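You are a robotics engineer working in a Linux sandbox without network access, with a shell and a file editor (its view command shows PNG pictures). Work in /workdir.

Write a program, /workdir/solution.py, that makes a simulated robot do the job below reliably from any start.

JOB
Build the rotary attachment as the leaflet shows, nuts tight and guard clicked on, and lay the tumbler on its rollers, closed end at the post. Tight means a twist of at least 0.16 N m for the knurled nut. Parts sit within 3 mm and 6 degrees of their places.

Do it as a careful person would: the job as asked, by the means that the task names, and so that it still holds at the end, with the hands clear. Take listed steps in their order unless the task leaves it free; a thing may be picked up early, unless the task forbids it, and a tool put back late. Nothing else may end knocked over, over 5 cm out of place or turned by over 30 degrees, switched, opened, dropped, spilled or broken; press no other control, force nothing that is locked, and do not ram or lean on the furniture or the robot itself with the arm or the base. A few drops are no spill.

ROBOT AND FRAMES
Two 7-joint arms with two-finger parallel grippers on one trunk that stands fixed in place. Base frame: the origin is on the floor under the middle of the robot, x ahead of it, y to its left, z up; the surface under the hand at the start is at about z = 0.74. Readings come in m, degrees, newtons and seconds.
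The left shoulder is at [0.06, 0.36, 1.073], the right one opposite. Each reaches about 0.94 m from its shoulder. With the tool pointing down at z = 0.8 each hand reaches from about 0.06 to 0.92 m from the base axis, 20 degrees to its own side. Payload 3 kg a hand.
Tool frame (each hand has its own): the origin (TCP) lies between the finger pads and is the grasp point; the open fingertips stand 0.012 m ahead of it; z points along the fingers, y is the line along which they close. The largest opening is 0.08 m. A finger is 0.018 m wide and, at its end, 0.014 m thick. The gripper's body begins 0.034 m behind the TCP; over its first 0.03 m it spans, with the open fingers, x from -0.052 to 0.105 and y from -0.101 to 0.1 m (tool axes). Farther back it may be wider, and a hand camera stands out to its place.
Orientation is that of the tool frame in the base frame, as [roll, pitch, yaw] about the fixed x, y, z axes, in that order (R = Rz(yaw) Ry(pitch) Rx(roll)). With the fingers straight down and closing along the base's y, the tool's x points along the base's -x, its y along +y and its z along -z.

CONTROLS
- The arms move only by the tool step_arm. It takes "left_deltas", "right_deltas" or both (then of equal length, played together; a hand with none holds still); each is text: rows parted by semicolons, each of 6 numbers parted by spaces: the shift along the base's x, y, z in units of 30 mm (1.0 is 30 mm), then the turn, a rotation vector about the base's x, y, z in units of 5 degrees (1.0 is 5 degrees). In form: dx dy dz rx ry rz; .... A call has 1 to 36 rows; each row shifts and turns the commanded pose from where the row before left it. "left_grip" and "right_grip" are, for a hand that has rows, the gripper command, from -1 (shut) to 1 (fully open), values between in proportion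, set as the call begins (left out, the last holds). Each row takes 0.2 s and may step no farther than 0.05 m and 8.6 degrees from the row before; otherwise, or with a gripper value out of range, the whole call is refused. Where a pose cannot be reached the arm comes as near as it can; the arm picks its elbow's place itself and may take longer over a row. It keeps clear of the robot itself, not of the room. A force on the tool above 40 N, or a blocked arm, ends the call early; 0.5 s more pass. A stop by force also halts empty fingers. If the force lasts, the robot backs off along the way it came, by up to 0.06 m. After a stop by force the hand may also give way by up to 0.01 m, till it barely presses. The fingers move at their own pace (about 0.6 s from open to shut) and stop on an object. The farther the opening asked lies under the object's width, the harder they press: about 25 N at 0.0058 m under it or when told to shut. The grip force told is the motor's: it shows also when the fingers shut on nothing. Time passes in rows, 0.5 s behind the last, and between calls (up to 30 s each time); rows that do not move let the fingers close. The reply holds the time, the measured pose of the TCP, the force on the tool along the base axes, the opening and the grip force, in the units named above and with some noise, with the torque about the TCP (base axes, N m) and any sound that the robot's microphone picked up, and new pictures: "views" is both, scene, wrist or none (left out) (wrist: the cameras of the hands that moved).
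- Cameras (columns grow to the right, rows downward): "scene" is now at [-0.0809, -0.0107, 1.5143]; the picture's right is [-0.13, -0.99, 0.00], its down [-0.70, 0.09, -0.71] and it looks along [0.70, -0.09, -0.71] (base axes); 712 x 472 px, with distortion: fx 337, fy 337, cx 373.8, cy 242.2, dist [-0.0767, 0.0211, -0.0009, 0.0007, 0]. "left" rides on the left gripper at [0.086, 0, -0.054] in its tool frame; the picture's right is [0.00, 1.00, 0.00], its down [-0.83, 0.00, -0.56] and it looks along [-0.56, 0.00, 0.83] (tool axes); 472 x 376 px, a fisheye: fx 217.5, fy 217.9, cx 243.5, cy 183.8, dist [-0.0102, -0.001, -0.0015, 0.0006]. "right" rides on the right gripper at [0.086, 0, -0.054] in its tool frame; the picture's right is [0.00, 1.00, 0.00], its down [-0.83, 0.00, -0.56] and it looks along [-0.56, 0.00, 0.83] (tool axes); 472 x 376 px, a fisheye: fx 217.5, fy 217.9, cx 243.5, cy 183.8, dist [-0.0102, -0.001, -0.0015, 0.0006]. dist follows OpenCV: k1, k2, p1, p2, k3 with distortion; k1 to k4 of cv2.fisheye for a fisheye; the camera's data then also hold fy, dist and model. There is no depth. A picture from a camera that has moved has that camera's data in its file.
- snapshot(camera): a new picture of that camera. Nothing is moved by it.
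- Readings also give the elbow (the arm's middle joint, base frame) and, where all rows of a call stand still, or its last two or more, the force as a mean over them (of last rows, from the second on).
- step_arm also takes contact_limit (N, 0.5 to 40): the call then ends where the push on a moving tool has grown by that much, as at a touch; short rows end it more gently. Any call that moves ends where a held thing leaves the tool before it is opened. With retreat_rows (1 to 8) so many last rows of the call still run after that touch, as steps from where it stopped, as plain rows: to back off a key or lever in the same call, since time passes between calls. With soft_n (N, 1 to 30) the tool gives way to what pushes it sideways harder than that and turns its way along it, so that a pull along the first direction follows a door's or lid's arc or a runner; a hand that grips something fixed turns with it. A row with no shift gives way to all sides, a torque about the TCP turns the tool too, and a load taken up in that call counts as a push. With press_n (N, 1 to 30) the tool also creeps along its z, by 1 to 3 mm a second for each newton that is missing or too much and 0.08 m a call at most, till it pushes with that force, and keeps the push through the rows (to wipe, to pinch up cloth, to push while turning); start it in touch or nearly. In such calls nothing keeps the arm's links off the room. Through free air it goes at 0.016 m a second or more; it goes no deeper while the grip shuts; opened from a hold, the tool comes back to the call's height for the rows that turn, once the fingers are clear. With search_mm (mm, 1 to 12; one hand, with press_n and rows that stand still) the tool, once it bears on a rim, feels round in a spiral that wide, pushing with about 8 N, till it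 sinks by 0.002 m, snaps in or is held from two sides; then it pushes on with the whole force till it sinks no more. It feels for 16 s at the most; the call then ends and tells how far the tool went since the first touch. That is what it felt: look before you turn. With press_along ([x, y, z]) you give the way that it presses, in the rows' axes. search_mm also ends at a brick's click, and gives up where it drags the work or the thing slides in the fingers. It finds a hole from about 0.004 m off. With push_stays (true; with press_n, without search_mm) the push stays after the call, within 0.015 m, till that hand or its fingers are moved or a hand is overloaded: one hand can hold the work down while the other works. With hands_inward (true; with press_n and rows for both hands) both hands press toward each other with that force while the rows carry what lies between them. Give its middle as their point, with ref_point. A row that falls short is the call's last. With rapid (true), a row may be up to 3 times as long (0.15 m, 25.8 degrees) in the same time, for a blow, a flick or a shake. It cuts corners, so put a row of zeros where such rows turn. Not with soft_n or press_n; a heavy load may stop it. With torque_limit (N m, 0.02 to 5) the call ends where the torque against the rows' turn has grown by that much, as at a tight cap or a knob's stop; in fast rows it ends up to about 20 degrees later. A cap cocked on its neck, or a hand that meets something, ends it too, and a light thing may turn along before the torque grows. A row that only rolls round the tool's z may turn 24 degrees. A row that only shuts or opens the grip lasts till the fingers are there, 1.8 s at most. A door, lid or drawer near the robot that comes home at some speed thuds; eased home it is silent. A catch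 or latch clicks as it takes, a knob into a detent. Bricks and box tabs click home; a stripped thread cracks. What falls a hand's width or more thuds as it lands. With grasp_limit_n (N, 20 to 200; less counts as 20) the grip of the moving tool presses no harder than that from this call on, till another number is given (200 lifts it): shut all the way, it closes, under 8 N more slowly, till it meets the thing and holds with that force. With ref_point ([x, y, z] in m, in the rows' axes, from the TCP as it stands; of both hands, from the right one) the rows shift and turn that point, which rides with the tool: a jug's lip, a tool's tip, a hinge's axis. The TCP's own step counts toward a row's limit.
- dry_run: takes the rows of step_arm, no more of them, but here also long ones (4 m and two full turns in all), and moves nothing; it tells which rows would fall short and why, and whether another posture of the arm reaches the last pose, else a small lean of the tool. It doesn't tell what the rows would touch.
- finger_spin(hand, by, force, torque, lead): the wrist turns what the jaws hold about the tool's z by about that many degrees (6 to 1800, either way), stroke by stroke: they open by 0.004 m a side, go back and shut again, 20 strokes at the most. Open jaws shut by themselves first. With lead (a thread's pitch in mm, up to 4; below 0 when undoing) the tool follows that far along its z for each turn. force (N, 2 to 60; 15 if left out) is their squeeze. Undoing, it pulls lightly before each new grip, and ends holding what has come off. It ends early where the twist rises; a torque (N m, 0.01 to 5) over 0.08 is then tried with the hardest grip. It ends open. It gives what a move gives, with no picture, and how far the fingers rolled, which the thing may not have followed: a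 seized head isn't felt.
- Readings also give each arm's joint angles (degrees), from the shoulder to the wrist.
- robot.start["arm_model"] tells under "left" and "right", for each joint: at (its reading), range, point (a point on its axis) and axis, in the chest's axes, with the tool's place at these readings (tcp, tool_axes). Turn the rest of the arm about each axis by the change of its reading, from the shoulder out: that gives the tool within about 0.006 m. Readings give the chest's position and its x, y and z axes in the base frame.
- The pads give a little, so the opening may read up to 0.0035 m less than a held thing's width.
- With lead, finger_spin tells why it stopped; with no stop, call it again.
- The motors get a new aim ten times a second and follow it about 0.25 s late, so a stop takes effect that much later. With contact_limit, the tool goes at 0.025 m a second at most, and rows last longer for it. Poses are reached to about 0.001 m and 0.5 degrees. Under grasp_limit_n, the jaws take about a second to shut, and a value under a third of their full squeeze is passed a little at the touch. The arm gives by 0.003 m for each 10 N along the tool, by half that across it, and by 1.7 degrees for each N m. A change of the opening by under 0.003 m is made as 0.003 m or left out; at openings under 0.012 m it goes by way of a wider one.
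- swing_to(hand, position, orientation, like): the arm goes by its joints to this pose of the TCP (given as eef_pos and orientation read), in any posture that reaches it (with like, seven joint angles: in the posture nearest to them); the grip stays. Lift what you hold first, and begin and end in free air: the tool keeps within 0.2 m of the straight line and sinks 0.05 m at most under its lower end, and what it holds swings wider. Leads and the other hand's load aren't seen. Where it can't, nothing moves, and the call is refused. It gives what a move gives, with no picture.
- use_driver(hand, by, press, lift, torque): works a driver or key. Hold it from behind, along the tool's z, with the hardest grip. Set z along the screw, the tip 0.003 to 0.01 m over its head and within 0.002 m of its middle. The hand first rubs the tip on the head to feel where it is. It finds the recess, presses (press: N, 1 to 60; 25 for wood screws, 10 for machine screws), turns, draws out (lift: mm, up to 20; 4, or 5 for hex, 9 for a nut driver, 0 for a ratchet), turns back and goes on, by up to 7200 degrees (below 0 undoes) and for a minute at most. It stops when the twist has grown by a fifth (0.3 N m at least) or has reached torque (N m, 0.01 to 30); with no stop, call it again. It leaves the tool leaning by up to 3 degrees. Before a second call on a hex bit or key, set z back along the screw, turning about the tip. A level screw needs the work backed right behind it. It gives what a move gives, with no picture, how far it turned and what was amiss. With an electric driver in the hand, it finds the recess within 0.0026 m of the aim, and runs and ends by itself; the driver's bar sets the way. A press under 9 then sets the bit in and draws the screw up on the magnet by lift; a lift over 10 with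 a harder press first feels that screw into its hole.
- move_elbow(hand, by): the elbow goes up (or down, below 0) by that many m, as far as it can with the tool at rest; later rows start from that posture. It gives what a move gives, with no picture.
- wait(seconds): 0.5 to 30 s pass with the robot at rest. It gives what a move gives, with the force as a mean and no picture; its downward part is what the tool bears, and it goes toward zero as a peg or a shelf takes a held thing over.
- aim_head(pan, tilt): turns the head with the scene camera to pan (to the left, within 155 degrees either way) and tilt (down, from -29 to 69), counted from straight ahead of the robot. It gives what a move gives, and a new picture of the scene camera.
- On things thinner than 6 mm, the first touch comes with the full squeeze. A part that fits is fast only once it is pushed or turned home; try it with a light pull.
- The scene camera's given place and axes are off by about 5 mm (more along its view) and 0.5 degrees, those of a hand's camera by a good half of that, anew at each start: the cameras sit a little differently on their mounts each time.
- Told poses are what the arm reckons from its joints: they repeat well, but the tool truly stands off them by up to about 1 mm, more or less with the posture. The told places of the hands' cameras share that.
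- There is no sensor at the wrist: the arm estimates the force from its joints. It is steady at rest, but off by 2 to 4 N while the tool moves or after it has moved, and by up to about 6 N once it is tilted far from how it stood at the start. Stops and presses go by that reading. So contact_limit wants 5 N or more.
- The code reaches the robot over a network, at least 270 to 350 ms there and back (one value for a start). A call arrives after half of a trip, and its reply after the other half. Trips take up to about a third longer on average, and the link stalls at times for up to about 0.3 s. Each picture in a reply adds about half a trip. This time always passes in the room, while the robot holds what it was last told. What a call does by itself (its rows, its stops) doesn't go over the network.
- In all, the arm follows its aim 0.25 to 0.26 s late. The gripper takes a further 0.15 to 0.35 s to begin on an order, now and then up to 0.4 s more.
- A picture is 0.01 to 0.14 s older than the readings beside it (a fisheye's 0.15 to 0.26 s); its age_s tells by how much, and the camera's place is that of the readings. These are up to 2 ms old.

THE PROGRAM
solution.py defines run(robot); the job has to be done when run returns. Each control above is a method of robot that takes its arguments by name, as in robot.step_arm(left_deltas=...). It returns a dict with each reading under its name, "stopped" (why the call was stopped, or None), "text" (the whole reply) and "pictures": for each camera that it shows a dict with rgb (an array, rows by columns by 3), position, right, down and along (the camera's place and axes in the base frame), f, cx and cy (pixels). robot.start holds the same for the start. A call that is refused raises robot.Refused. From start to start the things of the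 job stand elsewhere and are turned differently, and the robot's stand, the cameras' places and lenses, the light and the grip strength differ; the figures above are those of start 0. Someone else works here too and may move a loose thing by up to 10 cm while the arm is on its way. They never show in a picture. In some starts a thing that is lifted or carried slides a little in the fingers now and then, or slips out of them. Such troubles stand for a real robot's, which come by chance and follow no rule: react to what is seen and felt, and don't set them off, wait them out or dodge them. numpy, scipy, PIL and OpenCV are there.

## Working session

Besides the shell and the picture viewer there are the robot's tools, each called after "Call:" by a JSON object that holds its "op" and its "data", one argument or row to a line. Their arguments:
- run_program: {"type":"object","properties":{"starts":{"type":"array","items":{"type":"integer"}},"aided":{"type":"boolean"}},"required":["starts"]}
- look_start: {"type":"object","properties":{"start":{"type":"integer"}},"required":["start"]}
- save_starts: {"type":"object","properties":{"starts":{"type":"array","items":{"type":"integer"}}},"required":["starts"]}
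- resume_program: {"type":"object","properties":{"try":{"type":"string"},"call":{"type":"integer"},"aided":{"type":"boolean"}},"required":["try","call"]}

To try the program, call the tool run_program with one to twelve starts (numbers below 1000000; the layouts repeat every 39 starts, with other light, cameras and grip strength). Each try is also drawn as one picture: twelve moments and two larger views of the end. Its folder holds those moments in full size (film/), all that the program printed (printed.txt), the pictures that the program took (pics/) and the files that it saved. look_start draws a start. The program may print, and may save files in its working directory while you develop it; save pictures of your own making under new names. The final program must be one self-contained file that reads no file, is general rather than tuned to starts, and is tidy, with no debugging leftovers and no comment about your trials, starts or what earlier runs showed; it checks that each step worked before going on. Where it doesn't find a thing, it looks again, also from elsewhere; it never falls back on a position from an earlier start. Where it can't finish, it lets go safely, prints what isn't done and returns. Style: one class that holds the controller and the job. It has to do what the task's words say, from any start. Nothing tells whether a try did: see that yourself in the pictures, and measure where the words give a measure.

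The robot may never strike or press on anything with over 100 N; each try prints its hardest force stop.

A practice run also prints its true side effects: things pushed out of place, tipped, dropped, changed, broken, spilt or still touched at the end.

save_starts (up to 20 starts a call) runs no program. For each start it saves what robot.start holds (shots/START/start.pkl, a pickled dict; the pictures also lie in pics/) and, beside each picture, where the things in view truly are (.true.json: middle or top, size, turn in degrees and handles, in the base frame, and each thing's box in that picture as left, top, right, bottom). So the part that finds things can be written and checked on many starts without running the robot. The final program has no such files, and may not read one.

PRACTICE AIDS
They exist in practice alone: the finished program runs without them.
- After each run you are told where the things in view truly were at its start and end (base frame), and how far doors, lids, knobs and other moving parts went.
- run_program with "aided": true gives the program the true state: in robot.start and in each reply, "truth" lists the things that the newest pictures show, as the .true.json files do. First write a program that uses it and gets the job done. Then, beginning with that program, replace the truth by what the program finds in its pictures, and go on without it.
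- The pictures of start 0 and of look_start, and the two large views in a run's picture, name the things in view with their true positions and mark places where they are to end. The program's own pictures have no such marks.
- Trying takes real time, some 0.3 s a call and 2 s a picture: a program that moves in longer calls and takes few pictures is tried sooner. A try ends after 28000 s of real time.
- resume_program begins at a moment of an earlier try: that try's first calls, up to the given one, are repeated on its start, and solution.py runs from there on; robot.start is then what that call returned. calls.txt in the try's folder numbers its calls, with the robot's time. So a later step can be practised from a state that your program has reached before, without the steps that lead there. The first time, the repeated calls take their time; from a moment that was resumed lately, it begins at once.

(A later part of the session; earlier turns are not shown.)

```bash
cd /workdir; cat parts/e_*.py
```

```text
# ----------------------------------------------------------------------------------------- the job

CAMERA_ON_TOOL = np.array([0.086, 0, -0.054]), unit([-0.56, 0, 0.83])
AS_TAKEN = (2 * MM, 0.2 * MM, 0.15 * MM, 0.001, 0.001, 0.002)
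SLID = (2 * MM, 0.2 * MM, 3 * MM, 0.001, 0.001, 0.002)
SWUNG = (2 * MM, 0.2 * MM, 3 * MM, 0.002, 0.1, 0.002)
STAYING = (3 * MM, 3 * MM, 0.5 * MM, 0.0015, 0.0015, 0.03)
ON_PINS = (1 * MM, 1 * MM, 3 * MM, 0.04, 0.04, 0.03)
NEAR_SPANS = (12, 8, 5, 3, 1.5)
HOVER = 55 * MM
HOP_COST = 3.5
NUT_PITCH = 1 * MM
NUT_OPEN, NUT_SOFT = 31 * MM, 19.5 * MM
NUT_TWIST = 0.16


class RotaryBuilder:
    """Drives the two arms through the leaflet's steps. A step that goes wrong raises RuntimeError."""

    def __init__(self, robot):
        self.robot = robot
        self.reply = robot.start
        self.cameras = {}
        self.aims = {hand: self.tool(hand) for hand in HANDS}
        self.things = []
        self.base = None
        self.desk = self.table_top = None
        self.strangers = None
        self.working = None
        self.held = None
        self.heard = ''
        self.setbacks = 0
        self.troubled = self.base_lost = False
        self.chance = np.random.default_rng(0)

    def note(self, text):
        print(f'{self.reply["clock"]:6.1f} s  {text}')

    # Moving

    def tool(self, hand):
        turn = Rotation.from_euler('xyz', self.reply[f'{hand}_orientation'], degrees=True)
        return frame(self.reply[f'{hand}_eef_pos'], turn.as_matrix())

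    def opening(self, hand):
        return self.reply[f'{hand}_width']

    def anchored(self, hand):
        """Whether the fingers squeeze something that they do not carry."""
        return self.held is None and self.opening(hand) > 0.01 and self.reply[f'{hand}_gripper_force'] > 3

    def play(self, hand, poses, opening=None, look=False, **options):
        """Steps a hand through poses, a row each. Tells whether it got through without a stop."""
        poses = list(poses) + [poses[-1]] * look
        if opening is not None:
            options[f'{hand}_grip'] = float(np.clip(opening / 0.04 - 1, -1, 1))
        for first in range(0, len(poses), 36):
            path = [self.aims[hand]] + poses[first:first + 36]
            rows = [np.r_[(b[:3, 3] - a[:3, 3]) / 0.03, np.degrees(rotvec(b[:3, :3] @ a[:3, :3].T)) / 5]
                    for a, b in zip(path, path[1:])]
            options[f'{hand}_deltas'] = ';'.join(' '.join(f'{v:.4f}' for v in row) for row in rows)
            if look and first + 36 >= len(poses):
                options['views'] = 'wrist'
            try:
                self.reply = self.robot.step_arm(**options)
            except self.robot.Refused as refusal:
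                raise RuntimeError(f'a move was refused: {refusal}')
            self.heard += str(self.reply.get('heard') or '')
            self.follow(hand, path, 'press_n' in options or 'soft_n' in options)
            if self.held:
                self.held.pose = self.tool(hand) @ self.held.in_hand
                if self.opening(hand) < self.held.width - 5 * MM:
                    raise RuntimeError(f'the {self.held.kind.name} slipped out of the fingers')
            if self.reply['stopped']:
                return False
        return True

    def follow(self, hand, path, yielding):
        """Keeps track of the commanded pose, which the tool misses by a little each time."""
        tool, aim = self.tool(hand), path[-1]
        miss = tool[:3, 3] - aim[:3, 3]
        if "row's line" in self.reply['text']:
            way = unit(aim[:3, 3] - path[0][:3, 3])
            self.aims[hand] = shifted(aim, way * (miss @ way))
        elif yielding or self.reply['stopped'] or 'measured one' in self.reply['text'] or np.linalg.norm(miss) > 0.012:
            self.aims[hand] = tool
        elif np.linalg.norm(miss) < 2 * MM and not np.allclose(path[0], aim) and not self.anchored(hand):
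            turn = cv2.Rodrigues(0.25 * rotvec(tool[:3, :3] @ aim[:3, :3].T))[0]
            self.aims[hand] = frame(aim[:3, 3] + 0.25 * miss, turn @ aim[:3, :3])
        else:
            self.aims[hand] = aim

    def move(self, hand, pose, pace=0.045, **options):
        return self.play(hand, blend(hand, self.aims[hand], pose, pace), **options)

    def grip(self, hand, opening, rows=1):
        self.play(hand, [self.aims[hand]] * rows, opening)

    def home_in(self, hand, *poses):
        """Moves slowly through some poses nearby."""
        stops = [self.aims[hand], *poses]
        if not self.play(hand, [pose for a, b in zip(stops, stops[1:]) for pose in blend(hand, a, b, 0.02)]):
            raise RuntimeError(f'the {hand} hand was stopped: {self.reply["stopped"]}')

    def others(self, *excepted):
        return [thing for thing in self.things if all(thing is not other for other in excepted)]

    def ground(self, *without):
        return terrain(self.others(self.held, *without), self.strangers)

    def travel(self, hand, goal, opening=None, look=False):
        """Takes a hand up, over everything on the way, and down to a pose."""
        if self.working not in (None, hand):
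            self.park(self.working)
        self.working = hand
        start = self.aims[hand]
        points = np.vstack(hand_points(round(max(self.opening(hand), opening or 0) / MM)))
        if self.held:
            points = np.vstack([points, carry(self.held.in_hand, self.held.kind.skin)])
        corners = [start, goal]
        if np.linalg.norm(goal[:2, 3] - start[:2, 3]) > 6 * MM or np.linalg.norm(rotvec(goal[:3, :3] @ start[:3, :3].T)) > 0.1:
            track, ground = np.array([start] + blend(hand, start, goal, 0.012)), self.ground()
            room = np.minimum(headroom(ground.clear, spread_over(track, points)) - 15 * MM,
                              headroom(ground.far, posture(hand, track)[0][:, None]) - 0.06)
            if room.min() < 0:
                level = (track[:, 2, 3] - room).max()
                corners[1:1] = [shifted(pose, (level - pose[2, 3]) * Z) for pose in corners if pose[2, 3] < level]
        path = [pose for a, b in zip(corners, corners[1:]) for pose in blend(hand, a, b)]
        if not self.play(hand, path, opening, look):
            raise RuntimeError(f'the {hand} hand was stopped on its way: {self.reply["stopped"]}')
        if np.linalg.norm(self.tool(hand)[:3, 3] - goal[:3, 3]) > 0.01:
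            raise RuntimeError(f'the {hand} hand did not get to its place')

    def park(self, hand):
        self.working = hand
        self.travel(hand, frame((0.42, 0.45 * HANDS[hand], 1.0), pointing(0, 0)))
        self.working = None

    # Looking

    def view(self, hand):
        """The newest picture of a hand's camera."""
        if hand not in (self.reply.get('pictures') or {}):
            self.reply = {**self.reply, **self.robot.snapshot(camera=hand)}
        picture, tool = self.reply['pictures'][hand], self.tool(hand)
        return view_of(picture, self.cameras.setdefault(hand, camera_of(picture, tool)), tool, self.opening(hand))

    def look_at(self, hand, point, yaw, distance=0.28):
        """A view of a point, from as near to the asked side as the arm allows; None if it allows none."""
        tools, costs = [], []
        for turn, lean, away in itertools.product(range(-90, 91, 15), (-15, 0, 15), (1, 1.2, 1.5)):
            R = pointing(yaw + turn, lean)
            tools.append(frame(point - R @ (CAMERA_ON_TOOL[0] + away * distance * CAMERA_ON_TOOL[1]), R))
            costs.append(abs(turn) / 25 + 6 * (away - 1))
        tools = np.array(tools)
        tools[:, 2, 3] = np.maximum(tools[:, 2, 3], TABLE + (0.09 if self.strangers is not None else 0.17))
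        costs = costs + rate(hand, np.array([shifted(tool, -0.025 * Z) for tool in tools]), 0.08, self.ground())
        if not np.isfinite(costs.min()):
            return None
        self.travel(hand, tools[costs.argmin()], None if self.held else 0.08, look=True)
        return self.view(hand)

    def locate(self, thing, views, spans, askew=True):
        """Fits a loose thing to the views: level on what it stands on, or askew if that matches clearly better."""
        kind, others = thing.kind, self.others(thing)
        heights, eye = relief_of(others), np.mean([eye_of(view)[:3, 3] for view in views], 0)
        free = Record(kind=kind, pose=thing.pose, quality=0)
        if askew or kind.loose:
            fit([free], views, others, [ASKEW], spans)
        best = Record(kind=kind, pose=settled(kind, levelled(kind, free.pose), heights, eye) if kind.seats else free.pose)
        fit([best], views, others, [RESTING], spans)
        distance, turn = mismatch(kind, best.pose, free.pose)
        if free.quality > best.quality + 0.04 and (distance > 5 * MM or turn > 4):
            best, bearing = free, settled(kind, free.pose, heights, eye)
            if abs(bearing[2, 3] - free.pose[2, 3]) < 5 * MM:
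                best.pose = bearing
        thing.pose, thing.quality, thing.support = best.pose, best.quality, best.support

    def believable(self, thing, views):
        """Whether a find is well inside two of the views, and not inside some known thing."""
        seen = sum(sample(open_field(view), project(view, middle(thing))) > 0.5 for view in views)
        rivals = [other for other in self.things if other.kind.seats and thing.kind.seats]
        return thing.quality > CONVINCING and seen > 1 and not any(overlap(thing, other) for other in rivals)

    def seek(self, kind, views, wanted, area=AREA, thorough=False):
        """Up to so many things of a kind that these views show and that are not known yet, best first."""
        found = []
        for up in kind.rests:
            symmetric = abs(up[2]) > 0.9 and (len(kind.turns) > 1 or kind is LEAFLET)
            good = 0
            for guess in itertools.islice(scan(kind, up, views, self.things, area, self.table_top), wanted + 4):
                tried = [Record(kind=kind, pose=turned(guess, rot(Z, flip), carry(guess, kind.pivot)), seat=None)
                         for flip in ((0,) if symmetric else (0, 180))]
                for thing in tried:
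                    self.locate(thing, views, (10, 6, 4), thorough)
                    if thing.quality > 0.6 * CONVINCING:
                        self.locate(thing, views, (4, 2.5, 1.5), thorough)
                best = max(tried, key=lambda thing: thing.quality)
                best.quality -= 0.04 * (up is not kind.rests[0])
                if self.believable(best, views):
                    rivals = [other for other in found if overlap(best, other)]
                    if all(other.quality < best.quality for other in rivals):
                        found = [other for other in found if not overlap(best, other)] + [best]
                    good += best.quality > CERTAIN
                if good >= wanted:
                    break
            if good >= wanted and not (kind.loose or thorough):
                break
        return sorted(found, key=lambda thing: -thing.quality)[:wanted]

    def look_around(self, thing):
        """Two near views of a thing, from different sides."""
        point = middle(thing)
        return [view for yaw in (-45, 45) if (view := self.look_at(self.hand_for(point[1]), point, yaw, 0.18))]

    def hand_for(self, y):
        return 'left' if y > 0.1 or (y > -0.1 and self.working == 'left') else 'right'

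    def hunt(self, kind, near):
        """Looks for one more thing of a kind: from several sides around a point, then all over the table."""
        around = np.clip([(near[i] - 0.18, near[i] + 0.18) for i in (0, 1)], *np.transpose(AREA)[..., None])
        rounds = [(around, [(near[0], near[1], yaw) for yaw in (0, 70, -70)])]
        for y in sorted((-0.25, 0.05, 0.35), key=lambda y: abs(y - near[1])):
            rounds.append((AREA, [(x, y, yaw) for x, yaw in ((0.6, 45), (0.85, 0), (0.7, -45))]))
        for area, stops in rounds:
            views = []
            for x, y, yaw in stops:
                views += filter(None, [self.look_at(self.hand_for(y), np.array([x, y, TABLE]), yaw)])
                for thing in self.seek(kind, views, 2, area, thorough=True) if len(views) > 1 else ():
                    if thing.quality > CERTAIN or yaw < 0:
                        self.things.append(thing)
                        self.locate(thing, self.look_around(thing) or views, NEAR_SPANS)
                        if thing.quality > CONVINCING:
                            cell = (middle(thing)[1::-1] - MAP_CORNER[::-1]) / MM
                            cv2.circle(self.strangers, cell.astype(int).tolist(), int(kind.radius / MM) + 15, TABLE, -1)
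                            return thing
                        self.things.pop()
        raise RuntimeError(f'no {kind.name} was found')

    def survey(self):
        """Looks over the table from all sides of the base."""
        views = [self.view(hand) for hand in HANDS]
        further = [(hand, np.array([x, 0.15 * side, TABLE])) for x in (0.75, 0.6, 0.9) for hand, side in HANDS.items()]
        while not self.find_base(views):
            if not further:
                raise RuntimeError('the base was not found')
            views += filter(None, [self.look_at(*further.pop(0), 0, 0.4)])
        centre = self.base.pose[:3, 3]
        stations = {'right': (((-0.02, -0.30), 0), ((-0.02, -0.12), 80), ((-0.12, -0.12), 40), ((-0.04, -0.05), -15)),
                    'left': (((0.04, 0.30), 0), ((-0.12, 0.30), 20), ((-0.10, 0.10), -85), ((-0.03, 0.08), 0))}
        self.map_table([view for hand, stops in stations.items() for offset, yaw in stops
                        if (view := self.look_at(hand, centre + (*offset, 0), yaw))])
        return True

    def find_base(self, views):
        ways = [Record(kind=BASE, pose=guess @ frame(turn=rot(Z, flip)), seat=None)
                for guess in itertools.islice(scan(BASE, Z, views, [], AREA), 1) for flip in (0, 180)]
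        for way in ways:
            fit([way], views, [], [RESTING], spans=(12, 8, 5, 3))
        ways = [way for way in ways if way.quality > 0.2]
        if ways:
            self.base = max(ways, key=lambda way: way.quality)
            self.things = [self.base]
        return bool(ways)

    def map_table(self, views):
        """Calibrates the hand cameras on the base, then finds the parts and whatever else stands about."""
        cameras = list(self.cameras.values())
        self.find_base(views)
        fit(self.things, views, [], [RESTING], spans=(8, 6, 4, 2.5, 1.5), cameras=cameras)
        if self.base.quality < CONVINCING:
            raise RuntimeError('the base was not recognised')
        self.things += self.seek(LEAFLET, views, 1, ((self.base.pose[0, 3] + 0.06, AREA[0][1] + 0.05), AREA[1]))
        self.desk, self.table_top = table_outlines(views, self.base.pose[1, 3])
        for kind in (TRAY, ROLLER, TUMBLER, MOTOR, GUARD, BAR, POST, BLOCK, NUT):
            self.things += self.seek(kind, views, len(kind.seats) or 1)
        for roller in self.loose(ROLLER):
            if roller.pose[2, 3] > TABLE + 0.018:
                yaw = math.degrees(math.atan2(roller.pose[1, 2], roller.pose[0, 2]))
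                self.things.append(Record(kind=CRADLE, pose=frame((*roller.pose[:2, 3], TABLE), rot(Z, yaw)), seat=None))
        sure = [thing for thing in self.things if any(thing.kind is kind for kind in (BASE, TRAY, BLOCK, MOTOR, GUARD, POST))]
        fit(sure, views, self.things, [RESTING] * len(sure), spans=(2.5, 1.5), cameras=cameras)
        self.strangers = carve(views, self.things, self.desk, self.table_top)

    def loose(self, kind):
        return [thing for thing in self.things if thing.kind is kind and thing.seat is None]

    def seated(self, kind=None):
        return [thing for thing in self.things if thing.seat is not None and (kind is None or thing.kind is kind)]

    def assembly(self, parts, pose):
        """The base with some of its parts, as one thing that stands level at a pose."""
        shape = BASE.shape + [moved(solid, thing.seat) for thing in parts for solid in thing.kind.shape]
        yaw = math.degrees(math.atan2(pose[1, 0], pose[0, 0]))
        return Record(kind=Record(shape=shape, middle=BASE.middle), pose=frame((*pose[:2, 3], TABLE), rot(Z, yaw)))

    def sight_base(self, views):
        """Brings the place of the base, and of all that sits on it, up to date. Tells whether the views show it."""
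        fixed = [thing for thing in self.seated() if not thing.kind.round]
        whole = self.assembly(fixed, self.base.pose)
        fit([whole], views, self.others(self.base, *fixed), [STAYING], (8, 5, 3, 1.5))
        if whole.quality < 1.1 * CONVINCING:
            offsets = [step * np.array([math.cos(a), math.sin(a), 0]) for step in (0.012, 0.03, 0.06) for a in range(6)]
            guesses = [shifted(self.base.pose, offset) for offset in [0, *offsets]]
            guesses += [guess @ frame(turn=rot(Z, flip)) for flip in (0, 180)
                        for guess in itertools.islice(scan(BASE, Z, views, [], AREA), 1)]
            for guess in guesses:
                other = self.assembly(self.seated(), guess)
                for spans in ((25, 16, 12, 8), (8, 5, 3, 1.5)):
                    fit([other], views, self.others(self.base, *self.seated()), [RESTING], spans)
                whole = max(whole, other, key=lambda option: option.quality)
                if whole.quality > CERTAIN:
                    break
        if whole.quality < 0.9 * CONVINCING:
            return False
        self.base.pose, self.base.quality = whole.pose, whole.quality
        for thing in self.seated():
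            thing.pose = self.base.pose @ thing.seat
        return True

    def track_base(self, hand):
        """Sights the base in the newest view; where that fails, finds it from farther off and gives up the step."""
        if not self.sight_base([self.view(hand)]):
            self.base_lost = True
            raise RuntimeError('the base is not where it was')

    def sight_held(self, view):
        """Finds how the held thing sits in the fingers: as it was taken, unless the view shows that it slid."""
        thing, best = self.held, Record(merit=-1)
        axes, pads, taken = view.tool[:3, :3] @ thing.axes, carry(view.tool, PAD_CENTRE * Z), view.tool @ thing.taken
        pinched = Record(shape=thing.kind.shape, middle=carry(inverse(taken), pads))
        downs = (0, 6 * MM, 12 * MM)
        ways = [(AS_TAKEN, 0, 0, 0)] + [(SLID, 0.07, 0, down) for down in downs]
        ways += [(SWUNG, 0.13, turn, down) for turn in (0, 12, -12, 25, -25) for down in downs]
        for spreads, doubt, turn, down in ways:
            guess = Record(kind=pinched, pose=shifted(turned(taken, rot(axes[:, 1], turn), pads), -down * axes[:, 2]))
            fit([guess], [view], self.others(thing), [spreads], NEAR_SPANS, axes)
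            across, _, up = (middle(guess) - pads) @ axes / MM
            guess.merit = guess.quality - doubt - np.clip(0.02 * (abs(across) - 2), 0, 0.1) - np.clip(0.04 * (up - 1.5), 0, 0.1)
            best = max(best, guess, key=lambda option: option.merit)
            if best.merit > 0.68 and spreads is SWUNG:
                break
        thing.quality = best.quality
        if best.quality < 0.8 * CONVINCING:
            raise RuntimeError(f'the {thing.kind.name} is not seen clearly in the fingers')
        thing.pose, thing.in_hand = best.pose, inverse(view.tool) @ best.pose

    # Planning

    def cheapest(self, hand, thing, costs, targets, ground, final=False):
        """The leg with the least of these costs, which are given by target and grasp."""
        target, grasp = np.unravel_index(costs.argmin(), costs.shape)
        grasps = grasps_of(thing.kind)
        leg = Record(cost=costs.min() + 0.3 * (self.working not in (None, hand)), hand=hand, thing=thing, ground=ground,
                     grip=grasps.tool[grasp], width=grasps.width[grasp], target=targets[target], final=final, rough=False)
        leg.tools = [hold(hand, thing.kind, pose, leg.grip, leg.width + spare, ground)
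                     for pose, spare in ((thing.pose, ground.spare), (leg.target, PUT_SPARE))]
        return leg

    def route(self, thing, goal, ground):
        """The first leg of the cheapest way to a goal: straight there, or by way of a spot on the table."""
        kind = thing.kind
        picks = {hand: grasp_costs(hand, kind, thing.pose, ground.spare, ground) for hand in HANDS}
        picks = {hand: costs + self.setbacks * self.chance.random(len(costs)) for hand, costs in picks.items()}
        puts = {hand: grasp_costs(hand, kind, goal, PUT_SPARE, ground) for hand in HANDS}
        tilt = 0 if kind is ROLLER or kind is TUMBLER else angle(thing.pose[2, :3], goal[2, :3])
        extra = grasps_of(kind).cost + 2 * HOP_COST * (tilt > 12)
        legs = [self.cheapest(hand, thing, (picks[hand] + puts[hand] + extra)[None], [goal], ground, True) for hand in HANDS]
        if min(leg.cost for leg in legs) > HOP_COST + 2 and np.isfinite([*puts.values()]).any():
            dislike = distance_from(np.array([0.68, np.clip((middle(thing)[1] + goal[1, 3]) / 2, -0.05, 0.15)]))
            for up in kind.rests:
                if (up is kind.rests[0] or angle(up, Z) < tilt - 30) and (spots := free_spots(kind, up, ground, self.desk, dislike)):
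                    onward = np.min([leg_costs(hand, kind, puts[hand], spots, ground.spare, ground).min(1) for hand in HANDS], 0)
                    onward = np.minimum(onward, 25 + angle(up, kind.rests[0]) / 10) + dislike(np.array(spots)[:, :3, 3]) + HOP_COST
                    legs += [self.cheapest(hand, thing, leg_costs(hand, kind, picks[hand], spots, PUT_SPARE, ground) + onward[:, None],
                                           spots, ground) for hand in HANDS]
        best = min(legs, key=lambda leg: leg.cost)
        if ground.slack and best.cost > 25 and np.isfinite([*puts.values()]).any():
            best = min(best, self.fetch(thing, ground), key=lambda leg: leg.cost)
        if not best.final:
            best.tools += self.cheapest(hand := min(HANDS, key=lambda h: puts[h].min()), thing, puts[hand][None], [goal], ground).tools[1:]
        return best

    def fetch(self, thing, ground):
        """A leg that takes a thing any old how from where no square grasp has room, and puts it down in the open."""
        kind, best = thing.kind, Record(cost=np.inf, final=True)
        for hand, side in HANDS.items():
            grips = rough_grips(hand, thing, ground)
            dislike = distance_from(np.array([0.66, 0.25 * side]))
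            for rank, up in enumerate(kind.rests if grips else ()):
                spots = free_spots(kind, up, ground, self.desk, dislike, 6)
                spots = [spot for spot in spots if mismatch(kind, spot, thing.pose)[0] > 0.03]
                for cost, tool, width in grips if spots else ():
                    grip = inverse(thing.pose) @ tool
                    costs, tools = holds(hand, kind, [shifted(spot, 3 * MM * Z) for spot in spots], grip[None],
                                         np.array([width]), PUT_SPARE, ground)
                    cost += 12 + 3 * rank + 0.5 * costs.min() + self.setbacks * self.chance.random()
                    if cost < best.cost:
                        best = Record(cost=cost, hand=hand, thing=thing, ground=ground, grip=grip, width=width, rough=True,
                                      target=spots[costs.argmin()], final=False, tools=[tool, tools[costs.argmin(), 0]])
        return best

    def aside(self, thing, busy, ground):
        """A leg that takes a thing away from some busy points, and from where work is still to be done."""
        kind = thing.kind
        work = [middle(other) for other in self.others(thing) if other.kind.seats and other.seat is None]
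        work = np.array(work + [carry(self.base.pose, (u * MM, 0, 0)) for u in ROWS * 2 + (-113,)] + list(busy) * 3)

        def dislike(places):
            nearness = np.maximum(0, 1 - np.linalg.norm(places[:, None, :2] - work[:, :2], axis=2) / 0.18) ** 2
            return 15 * nearness.sum(1) + distance_from(middle(thing))(places) + 15 * np.maximum(0, places[:, 0] - 0.78)

        spots = free_spots(kind, kind.rests[0], ground, self.desk, dislike, 24)
        legs = [self.cheapest(hand, thing, dislike(np.array(spots)[:, :3, 3])[:, None]
                              + leg_costs(hand, kind, grasp_costs(hand, kind, thing.pose, ground.spare, ground), spots, PUT_SPARE, ground),
                              spots, ground) for hand in HANDS if spots]
        return min(legs, key=lambda leg: leg.cost, default=Record(cost=np.inf))

    def clear_plan(self, solve, kind):
        """What solve(ground maker) plans, unless a tall loose part should make way first: then the leg that moves it."""
        best = Record(cost=np.inf)
        for ground in (self.ground, lambda *without: tight(self.ground(*without)),
                       lambda *without: tight(terrain(self.others(*without), None))):
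            best = min(best, solve(ground), key=lambda plan: plan.cost)
            if best.cost > HOP_COST + 3:
                tall = [thing for thing in self.things if thing.kind.seats and thing.kind is not kind and thing.seat is None
                        and carry(thing.pose, thing.kind.skin)[:, 2].max() > TABLE + 0.03]
                free = solve(lambda *without: ground(*without, *tall))
                for thing in sorted(tall, key=lambda t: -middle(t)[2]) if free.cost + HOP_COST + 2 < best.cost else ():
                    if np.isinf(crowding(np.array(free.tools), free.width + PUT_SPARE, terrain([thing], None))).any():
                        leg = self.aside(thing, [tool[:3, 3] for tool in free.tools[:1] + free.tools[-1:]], ground(thing))
                        if np.isfinite(leg.cost):
                            return leg
            if best.cost < 25:
                break
        if np.isinf(best.cost):
            raise RuntimeError(f'no hand has room for the {kind.name}')
        return best

    def plan(self, kind, goal):
        """The next leg toward having one of the loose things of a kind at a goal."""
        def solve(ground):
            best = Record(cost=np.inf)
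            for thing in sorted(self.loose(kind), key=lambda t: np.linalg.norm(middle(t) - goal[:3, 3])):
                if best.cost > HOP_COST + 2:
                    best = min(best, self.route(thing, goal, ground(thing)), key=lambda leg: leg.cost)
            return best

        if not self.loose(kind):
            self.hunt(kind, self.base.pose[:3, 3])
        return self.clear_plan(solve, kind)

    def stroke(self, nut, ground):
        """The best clockwise stroke on a seated nut, long and with a deep grip: a hand and its tool poses, ten degrees apart."""
        grasps, options = grasps_of(NUT), []
        for hand, (grip, cost) in itertools.product(HANDS, zip(grasps.tool, grasps.cost)):
            if grip[2, 2] < -0.75:
                tools = np.array([frame(nut.pose[:3, 3], rot(Z, -yaw)) @ grip for yaw in range(0, 720, 10)])
                able = np.tile(np.isfinite(rate(hand, tools[:36], NUT_OPEN, ground)), 2)
                first, count = max(((i, np.argmin(np.r_[able[i:i + 28], False])) for i in range(36)), key=lambda run: run[1])
                cost = 2 * cost + (25 / (count - 1) if count > 3 else np.inf) + 6 * (1 + grip[2, 2]) + 0.3 * (hand != self.working)
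                options.append(Record(cost=cost, hand=hand, tools=list(tools[first:first + count]), width=0.022, thing=nut))
        return min(options, key=lambda option: option.cost)
```

```bash
cd /workdir; cat parts/f_*.py; cat dev/z_dev.py; cat build.sh
```

```text
    # Handling

    def take(self, leg):
        """Looks at a thing from just above and grips it. Tells False if it lay otherwise than the leg needs."""
        hand, thing, kind = leg.hand, leg.thing, leg.thing.kind
        grip, width, tool = leg.grip, leg.width, leg.tools[0]
        opening = min(width + leg.ground.spare, 0.08)
        expected = thing.pose = tool @ inverse(grip)
        lowest = carry(tool, np.vstack(hand_points(round(opening / MM))))[:, 2].min()
        hover = max(HOVER, carry(thing.pose, kind.skin)[:, 2].max() + 0.01 - lowest)
        self.travel(hand, shifted(tool, hover * way_out(tool)), opening, look=True)
        self.confirm(thing, self.view(hand))
        tool = thing.pose @ grip
        distance, turn = mismatch(kind, expected, thing.pose)
        if thing.quality < CONVINCING or distance > 0.01 or turn > 15 or np.isinf(rate(hand, tool[None], opening, tight(leg.ground))[0]):
            return False
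        self.home_in(hand, shifted(tool, (hover - 0.02) * way_out(tool)))
        if not self.move(hand, tool, 0.007, contact_limit=9) and self.tool(hand)[2, 3] > tool[2, 3] + 2 * MM:
            raise RuntimeError(f'the fingers met something on the way down to the {kind.name}')
        self.grip(hand, 0)
        if not width - 3.5 * MM < self.opening(hand) < width + 2 * MM:
            raise RuntimeError(f'the fingers did not close on the {kind.name} as they should')
        slack = (inverse(self.tool(hand)) @ tool)[:3, 3] * [1, 0, 1]
        thing.in_hand = thing.taken = shifted(inverse(grip), slack)
        thing.width, thing.home = width, thing.pose
        up = way_out(tool) @ tool[:3, :3]
        thing.axes, self.held = np.array([np.cross(Y, up), Y, up]).T, thing
        return True

    def confirm(self, thing, view):
        """Fits a loose thing to a near view; if the view does not show it there, it is sought anew."""
        expected = thing.pose
        self.locate(thing, [view], NEAR_SPANS)
        if thing.quality < CONVINCING:
            self.note(f'the {thing.kind.name} is not where it was; looking for it')
            self.things = self.others(thing)
            self.hunt(thing.kind, carry(expected, thing.kind.middle))

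    def let_go(self, hand):
        """Opens the fingers a little and draws them up, for a look at what they held."""
        self.held = None
        self.grip(hand, min(self.opening(hand) + PUT_SPARE + 0.5 * MM, 0.08))
        tool = self.aims[hand]
        if not self.move(hand, shifted(tool, HOVER * way_out(tool)), 0.025, look=True):
            raise RuntimeError(f'the {hand} hand was stopped as it let go: {self.reply["stopped"]}')
        return self.view(hand)

    def set_down(self, hand, spots, ground):
        """Stands the held thing on the handiest of some spots; where the fingertips are in the way, from just above it."""
        thing = self.held
        for lift, margins in itertools.product((0, 3 * MM, 6 * MM), (ground, tight(ground))):
            costs, tools = holds(hand, thing.kind, [shifted(spot, lift * Z) for spot in spots], inverse(thing.in_hand)[None],
                                 np.array([thing.width]), PUT_SPARE, margins)
            if np.isfinite(costs.min()):
                tool = tools[np.argmin(costs[:, 0] + np.linspace(0, 3, len(spots))), 0]
                self.travel(hand, shifted(tool, 0.015 * Z))
                self.move(hand, shifted(tool, -0.5 * MM * Z), 0.005, contact_limit=6)
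                thing.pose = shifted(tool @ thing.in_hand, -lift * Z)
                self.confirm(thing, self.let_go(hand))
                return True
        return False

    def shift(self, leg):
        """Moves a thing to a spot on the table."""
        if self.take(leg) and not self.set_down(leg.hand, [leg.target], leg.ground):
            raise RuntimeError(f'the {leg.thing.kind.name} cannot be put down as it is held')

    def insert(self, leg):
        """Carries the held thing over its place, lines it up by sight and lowers it there."""
        hand, thing, kind, ground = leg.hand, self.held, self.held.kind, leg.ground
        opening = thing.width + PUT_SPARE
        tool = hold(hand, kind, leg.target, inverse(thing.in_hand), opening, ground)
        if tool is None:
            raise RuntimeError(f'the {kind.name} cannot go to its place as it is held')
        seat = inverse(self.base.pose) @ tool @ thing.in_hand
        entry = shifted(seat, kind.entry)
        points = carry(self.base.pose @ entry, kind.skin)
        high, gate = 8 * MM - headroom(ground.near, points), 3 * MM - headroom(ground.close, points)

        def aim(place, lift):
            return shifted(self.base.pose @ place @ inverse(thing.in_hand), lift * Z)

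        for _ in range(2):
            for _ in range(3):
                self.travel(hand, aim(entry, high), look=True)
                view = self.view(hand)
                self.sight_held(view)
                if not self.sight_base([view]):
                    raise RuntimeError('the base is not seen clearly')
                if mismatch(kind, thing.pose, shifted(self.base.pose @ entry, high * Z))[0] < 6 * MM:
                    break
            if np.isinf(rate(hand, aim(seat, MM)[None], opening, tight(terrain(self.others(thing), None)))[0]):
                raise RuntimeError(f'the {kind.name} has slid too far in the fingers')
            self.home_in(hand, aim(entry, high - 2 * MM), aim(entry, gate))
            if kind is TUMBLER:
                self.move(hand, aim(seat, gate), 0.004, contact_limit=6)
            if self.lower(hand, aim(entry if kind is NUT else seat, -0.5 * MM)[2, 3]):
                return seat
            self.move(hand, shifted(self.tool(hand), (aim(entry, high)[2, 3] - self.tool(hand)[2, 3]) * Z), 0.02)
        raise RuntimeError(f'the {kind.name} does not go in')

    def lower(self, hand, height):
        """Lowers the held thing till the tool is at a height; held up on a pin's tip, it is rubbed round till it drops on."""
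        for radius in (2.5, 3.5, 2.5, 4.5, None):
            start = self.aims[hand]
            self.move(hand, shifted(start, (height - start[2, 3]) * Z), 0.007, contact_limit=7)
            short = self.tool(hand)[2, 3] - height
            if short < 2.5 * MM or radius is None or self.held.kind is TUMBLER:
                return short < 3.5 * MM
            self.note(f'the {self.held.kind.name} is held up {short / MM:.0f} mm above its place')
            start, times = self.aims[hand], np.linspace(0, 1, 23)
            swirl = radius * np.minimum(1, np.minimum(1.6 * times, 8 - 8 * times)) * np.exp(17j * times)
            depths = np.minimum(2.5 + 3.5 * times, short / MM + 1)
            self.play(hand, [shifted(start, np.array([side.real, side.imag, -depth]) * MM) for side, depth in zip(swirl, depths)])
            self.play(hand, [frame(self.tool(hand)[:3, 3], start[:3, :3])])

    def sits(self, thing, seat, views):
        """Whether the views show a thing in its seat; its pose is brought up to date either way."""
        thing.pose = self.base.pose @ seat
        self.sight_base(views)
        seen = Record(kind=thing.kind, pose=self.base.pose @ seat)
        fit([seen], views, self.others(thing), [ON_PINS], (10, 6, 4, 2.5, 1.5))
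        distance, turn = mismatch(thing.kind, seen.pose, self.base.pose @ seat)
        thing.pose, thing.quality, thing.off = seen.pose, seen.quality, distance
        return seen.quality > 0.85 * CONVINCING and distance < 2.5 * MM and turn < 5

    def check(self, thing, seat, view):
        """Whether a thing sits in its seat, by the view at hand or else by a look from two sides."""
        return self.sits(thing, seat, [view]) or self.sits(thing, seat, self.look_around(thing))

    def recover(self):
        """Brings the working hand back to being empty and clear after a step went wrong."""
        hand, thing = self.working, self.held
        if hand is None:
            return
        if thing is None:
            self.let_go(hand)
        elif self.opening(hand) < thing.width - 5 * MM:
            self.held, self.things = None, self.others(thing)
            self.hunt(thing.kind, middle(thing))
        else:
            ground, near = self.ground(), distance_from(np.array([0.68, 0.1 * HANDS[hand]]))
            spots = [spot for up in thing.kind.rests for spot in free_spots(thing.kind, up, ground, self.desk, near)]
            if not self.set_down(hand, [thing.home] + spots, ground):
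                raise RuntimeError(f'there is no place to put the {thing.kind.name} down')

    # The leaflet's steps

    def persist(self, step, patience):
        """Repeats a step until it tells that it is done, recovering from so many setbacks. Tells whether it got done."""
        self.setbacks = 0
        for _ in range(patience + 10):
            try:
                if self.troubled:
                    self.recover()
                    self.troubled = False
                if step():
                    return True
            except (RuntimeError, ValueError) as trouble:
                self.note(trouble)
                self.setbacks, self.troubled = self.setbacks + 1, True
                if self.setbacks > patience:
                    break
        return False

    def mount(self, kind, seat):
        """Does one leg of bringing a loose thing of a kind into a seat. Tells whether it now sits there."""
        leg = self.plan(kind, self.base.pose @ shifted(seat, kind.entry * (kind is NUT)))
        if not leg.final:
            self.shift(leg)
        elif self.take(leg):
            thing, leg.target, self.heard = self.held, self.base.pose @ seat, ''
            place = self.insert(leg)
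            if self.check(thing, shifted(place, kind.entry * (kind is NUT)), self.let_go(leg.hand)):
                thing.seat, thing.fast, thing.thread = place, kind is not NUT and kind is not GUARD, kind.entry[2]
                return True
            self.note(f'the {kind.name} does not sit in its place')
            self.things = self.others(thing)
            self.hunt(kind, middle(thing))
        return False

    def twist(self, hand, nut, squeeze, degrees, step, lead=0.0, **options):
        """Grips the nut, turns it clockwise, lets go and turns the hand back. Tells whether the turn was made in full."""
        def turn(start, degrees, step, rise):
            shares = np.linspace(0, 1, math.ceil(abs(degrees) / step) + 2)[1:]
            return [shifted(turned(start, rot(Z, degrees * share), nut.pose[:3, 3]), rise * share * Z) for share in shares]

        start = self.aims[hand]
        quick = 22 if start[2, 2] < -0.99 else 11
        self.grip(hand, squeeze)
        if not 0.019 < self.opening(hand) < 0.0245:
            raise RuntimeError('the fingers did not close on the nut as they should')
        free = self.play(hand, turn(start, -degrees, min(step, quick), -lead), rapid=step > 8, **options)
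        if self.opening(hand) < 0.019:
            raise RuntimeError('the fingers slid off the nut')
        self.grip(hand, NUT_OPEN)
        made = np.clip(-math.degrees(rotvec(rot(Z, degrees / 2) @ self.aims[hand][:3, :3] @ start[:3, :3].T)[2]) + degrees / 2, 0, degrees)
        way_back = turn(start, -made, quick, 0)[-2::-1] + [start]
        if not self.play(hand, [shifted(pose, -lead * made / degrees * Z) for pose in way_back], rapid=True):
            raise RuntimeError(f'the {hand} hand was stopped over the nut: {self.reply["stopped"]}')
        return free

    def tighten(self, nut):
        """Runs a nut down its stud, pulls it up with the hardest grip and tries whether it resists the twist asked for."""
        while (stroke := self.clear_plan(lambda ground: self.stroke(nut, ground(nut)), NUT)).thing is not nut:
            self.shift(stroke)
        hand, sweep = stroke.hand, 10 * (len(stroke.tools) - 1)
        seated = inverse(nut.pose) @ stroke.tools[0]
        self.travel(hand, shifted(stroke.tools[0], 0.04 * Z), NUT_OPEN, look=True)
        self.sight_base([self.view(hand)])
        start = shifted(nut.pose @ seated, nut.thread * Z)
        self.home_in(hand, shifted(start, 0.015 * Z))
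        self.move(hand, start, 0.005, contact_limit=9)
        for _ in range(math.ceil(10 * 360 / sweep)):
            lead = min(nut.thread, sweep / 360 * NUT_PITCH)
            nut.thread -= lead
            if nut.thread > 0.4 * MM:
                self.twist(hand, nut, NUT_SOFT, sweep, 22, lead)
            elif not self.twist(hand, nut, 0, sweep, 11, lead, torque_limit=1.2 * NUT_TWIST):
                break
        for _ in range(4):
            for _ in range(math.ceil(100 / sweep)):
                self.twist(hand, nut, 0, min(sweep, 100), 8)
            if tight_now := not self.twist(hand, nut, 0, min(sweep, 50), 4, torque_limit=1.2 * NUT_TWIST):
                break
        if not self.check(nut, nut.seat, self.let_go(hand)):
            raise RuntimeError('the nut is not down on its bar')
        if not tight_now:
            raise RuntimeError('the nut does not come tight')
        return True

    def click(self, guard):
        """Presses the guard down with shut fingers until it is heard to take."""
        top, ground = carry(guard.pose, (0, 0, 54 * MM)), self.ground()
        tips = hand_points(0)[0]
        tips = tips[tips[:, 2] > 0.011]
        turns = [pointing(yaw, lean) for yaw in range(0, 360, 15) for lean in (0, 10, 20, 30)]
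        lowest = [(spots := tips @ R.T)[spots[:, 2] < spots[:, 2].min() + 0.5 * MM].mean(0) for R in turns]
        tools = np.array([frame(top + 4 * MM * Z - low, R) for R, low in zip(turns, lowest)])
        costs = {hand: rate(hand, tools, 0, ground) + 8 * (1 + tools[:, 2, 2]) + 0.3 * (hand != self.working) for hand in HANDS}
        hand = min(HANDS, key=lambda hand: costs[hand].min())
        if np.isinf(costs[hand].min()):
            raise RuntimeError('no hand can press the guard')
        tool = tools[costs[hand].argmin()]
        self.travel(hand, shifted(tool, 0.01 * Z), 0)
        self.grip(hand, 0)
        self.home_in(hand, tool)
        self.move(hand, shifted(tool, -(0.022 + 0.004 * self.setbacks) * Z), 0.002, contact_limit=23 + 3 * self.setbacks)
        self.move(hand, shifted(self.tool(hand), HOVER * Z), 0.02)
        self.play(hand, [self.aims[hand]], 0.05, look=True)
        if not self.check(guard, guard.seat, self.view(hand)):
            raise RuntimeError('the guard is not in its place')
        if 'snap' not in self.heard and 'click' not in self.heard:
            raise RuntimeError('the guard did not click')
        return True

    def occupant(self, kind, seat):
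        return next((thing for thing in self.seated(kind) if mismatch(kind, thing.seat, seat)[0] < 5 * MM), None)

    def build(self):
        """Goes through the leaflet's steps, as far as they can be done."""
        if self.strangers is None and not self.persist(self.survey, 2):
            return
        for kind in ORDER:
            for seat in sorted(kind.seats, key=lambda seat: (seat[0, 3] > 0, -(self.base.pose @ seat)[0, 3])):
                if not self.occupant(kind, seat) and not self.persist(lambda: self.mount(kind, seat), 7):
                    return
                thing, fasten = self.occupant(kind, seat), self.tighten if kind is NUT else self.click
                thing.fast = thing.fast or self.persist(lambda: fasten(thing), 3)
                self.note(f'{kind.name}: ' + ('done' if thing.fast else 'in place, but not fast'))

    def withdraw(self):
        """Takes the working hand out of the way."""
        if self.working:
            self.park(self.working)
        return True

    def report(self):
        """Prints what is not done."""
        left = [f'{kind.name} not {"in place" if thing is None else "fast"}' for kind in ORDER for seat in kind.seats
                if (thing := self.occupant(kind, seat)) is None or not thing.fast]
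        self.note('Not done: ' + ', '.join(left) if left else 'The attachment is built and the tumbler lies on its rollers.')

    def work(self):
        try:
            self.build()
        finally:
            self.troubled = self.troubled or self.held is not None
            self.persist(self.withdraw, 2)
            self.report()


def run(robot):
    RotaryBuilder(robot).work()


# ---- development layer (not part of the final file)
import pickle, io, os, time, traceback, zlib
KINDS = {k.name: k for k in (BASE, TRAY, LEAFLET, CRADLE) + ORDER}
TRUE = {'rotary base': BASE, 'bearing block': BLOCK, 'stepper motor': MOTOR, 'drive roller': ROLLER, 'keeper bar': BAR,
        'knurled nut': NUT, 'gear guard': GUARD, 'stop post': POST, 'steel tumbler': TUMBLER}
class _P(pickle.Pickler):
    def persistent_id(self, o):
        if isinstance(o, Record) and getattr(o, 'name', None) in KINDS: return o.name
class _U(pickle.Unpickler):
    def persistent_load(self, n): return KINDS[n]
def _dumps(o):
    f = io.BytesIO(); _P(f).dump(o); return f.getvalue()
def read_log(folder):
    out = []
    with open(folder + '/log.pkl', 'rb') as f:
        while True:
            try: out.append(pickle.load(f))
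            except Exception: return out
def reply_of(entry):
    r = dict(entry['reply']); r['pictures'] = {k: {**p, 'rgb': cv2.imdecode(p['rgb'], 1)} for k, p in (r.get('pictures') or {}).items()}; return r
def restore(b, log, n):
    """state as it was when call n had just been asked for"""
    es = [e for e in log if e['n'] <= n]
    vars(b).update(_U(io.BytesIO(es[-1]['state'])).load())
    maps = [e['maps'] for e in es if e['maps']]
    if maps: m = pickle.loads(zlib.decompress(maps[-1])); b.strangers, b.table_top, b.desk = m[0], m[1], m[-1]
    if b.held and not hasattr(b.held, 'taken'): b.held.taken = b.held.in_hand
class Tap:
    def __init__(s, robot): s.r = robot; s.start = robot.start; s.Refused = robot.Refused; s.n = 0; s.sig = None; s.f = open('log.pkl', 'wb'); s.truth = {}
    def write(s, name, kw, reply):
        b = s.b; saved = [(t, vars(t).pop('relief', None)) for t in b.things + [b.held] * bool(b.held)]
        state = _dumps({k: v for k, v in vars(b).items() if k not in ('robot', 'reply', 'strangers', 'table_top', 'desk')})
        for t, r in saved:
            if r is not None: t.relief = r
        sig = None if b.strangers is None else float(b.strangers.sum(dtype=np.float64))
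        maps = zlib.compress(pickle.dumps((b.strangers, b.table_top, b.desk)), 1) if sig != s.sig else None; s.sig = sig
        r = dict(reply); r['pictures'] = {k: {**p, 'rgb': cv2.imencode('.png', np.asarray(p['rgb']))[1]} for k, p in (r.get('pictures') or {}).items()}
        stack = '>'.join(f.name for f in traceback.extract_stack() if f.name in vars(RotaryBuilder) and f.name not in ('build', 'play', 'work', 'persist'))
        pickle.dump(dict(n=s.n, name=name, kw=kw, reply=r, state=state, maps=maps, stack=stack), s.f); s.f.flush()
    def __getattr__(s, name):
        def call(**kw):
            reply = getattr(s.r, name)(**kw); s.n += 1; s.write(name, kw, reply)
            if reply.get('stopped') and 'press_n' not in kw and 'contact_limit' not in kw: s.b.log(f'STOP {reply["stopped"]}')
            return reply
        return call
def true_error(reply, thing):
    T = reply.get('truth') or []; T = T['things'] if isinstance(T, dict) else T
    c = [(middle(thing) - t['centre'], t) for t in T if TRUE.get(t['name']) is thing.kind]
    if not c: return ''
    d, t = min(c, key=lambda e: np.linalg.norm(e[0]))
    yaw = math.degrees(math.atan2(thing.pose[1, 0], thing.pose[0, 0]))
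    return 'err %s yaw %.1f/%s tilt %.1f/%s' % (np.round(d / MM, 1), yaw, t['yaw'], angle(thing.pose[:3, 2], Z), t['tilt'])
class Dev(RotaryBuilder):
    def log(self, text):
        with open('trace.txt', 'a') as f: f.write(f'{self.robot.n:4d} {self.reply["clock"]:6.1f} {text}\n')
    def note(self, text):
        self.log('* %s' % text)
        if isinstance(text, ValueError): self.log(traceback.format_exc())
        if not str(text).endswith((': done','above its place')) and not str(text).startswith('press'): print(f'{self.robot.n} {str(text)[:110]}')
    def tell(self, tag, t): self.log('  %s %s q%.2f %s %s' % (tag, t.kind.name, getattr(t, 'quality', -1), np.round(middle(t) / MM).astype(int), true_error(self.reply, t)))
    def map_table(self, views):
        super().map_table(views)
        for t in self.things:
            if t.kind is not CRADLE: self.tell('map', t)
    def confirm(self, thing, view):
        was = middle(thing); super().confirm(thing, view); self.tell('confirm(moved %.1f)' % (np.linalg.norm(middle(thing) - was) / MM), thing)
    def sight_held(self, view):
        was = self.held.in_hand
        try: super().sight_held(view)
        finally: self.tell('held(slid %s %.1f)' % (np.round((carry(self.held.in_hand, self.held.kind.middle) - carry(was, self.held.kind.middle)) / MM, 1), mismatch(self.held.kind, was, self.held.in_hand)[1]), self.held)
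    def sight_base(self, views):
        was = self.base.pose; ok = super().sight_base(views); self.tell('base(%s moved %s %.2f)' % (ok, np.round((self.base.pose - was)[:2, 3] / MM, 1), mismatch(BASE, was, self.base.pose)[1]), self.base); return ok
    def sits(self, thing, seat, views):
        ok = super().sits(thing, seat, views); self.tell('sits(%s off %.1f)' % (ok, thing.off / MM), thing); return ok
    def take(self, leg):
        self.log('take %s %s %s cost %.1f leans %s tight %d' % (leg.thing.kind.name, leg.hand, 'final' if leg.final else 'hop', leg.cost, [round(angle(t[:3, 2], -Z)) for t in leg.tools if t is not None], leg.ground.slack))
        return super().take(leg)
def run(robot):
    tap = Tap(robot); b = tap.b = Dev(tap); tap.write('start', {}, robot.start)
    if RESUME:
        restore(b, read_log('/workdir/runs/' + RESUME[0]), RESUME[1] + 1); tap.n = RESUME[1]
        for c in b.cameras.values(): vars(c).setdefault('mount', frame((0.086,0,-0.054),np.array([[0,1,0],[-0.8267,0,-0.5626],[-0.5626,0,0.8267]]).T))
    try: ENTRY(b)
    except Exception:
        b.log(traceback.format_exc()); print(traceback.format_exc()[-150:])
    print('end', tap.n, 'calls', b.reply['clock'], 's; cpu %.0f' % time.process_time())
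ENTRY = lambda b: b.work()
RESUME = None
#!/bin/sh
# ./build.sh            -> dev/sol.py (with dev layer)
# ./build.sh go [extra] -> also solution.py with dev layer (+ extra line);  ./build.sh final -> clean solution.py
cd /workdir && cat parts/[a-y]_*.py dev/z_dev.py > dev/sol.py
if [ "$1" = "go" ]; then cp dev/sol.py solution.py; echo "$2" >> solution.py; fi
if [ "$1" = "final" ]; then cat parts/[a-y]_*.py > solution.py; fi
```

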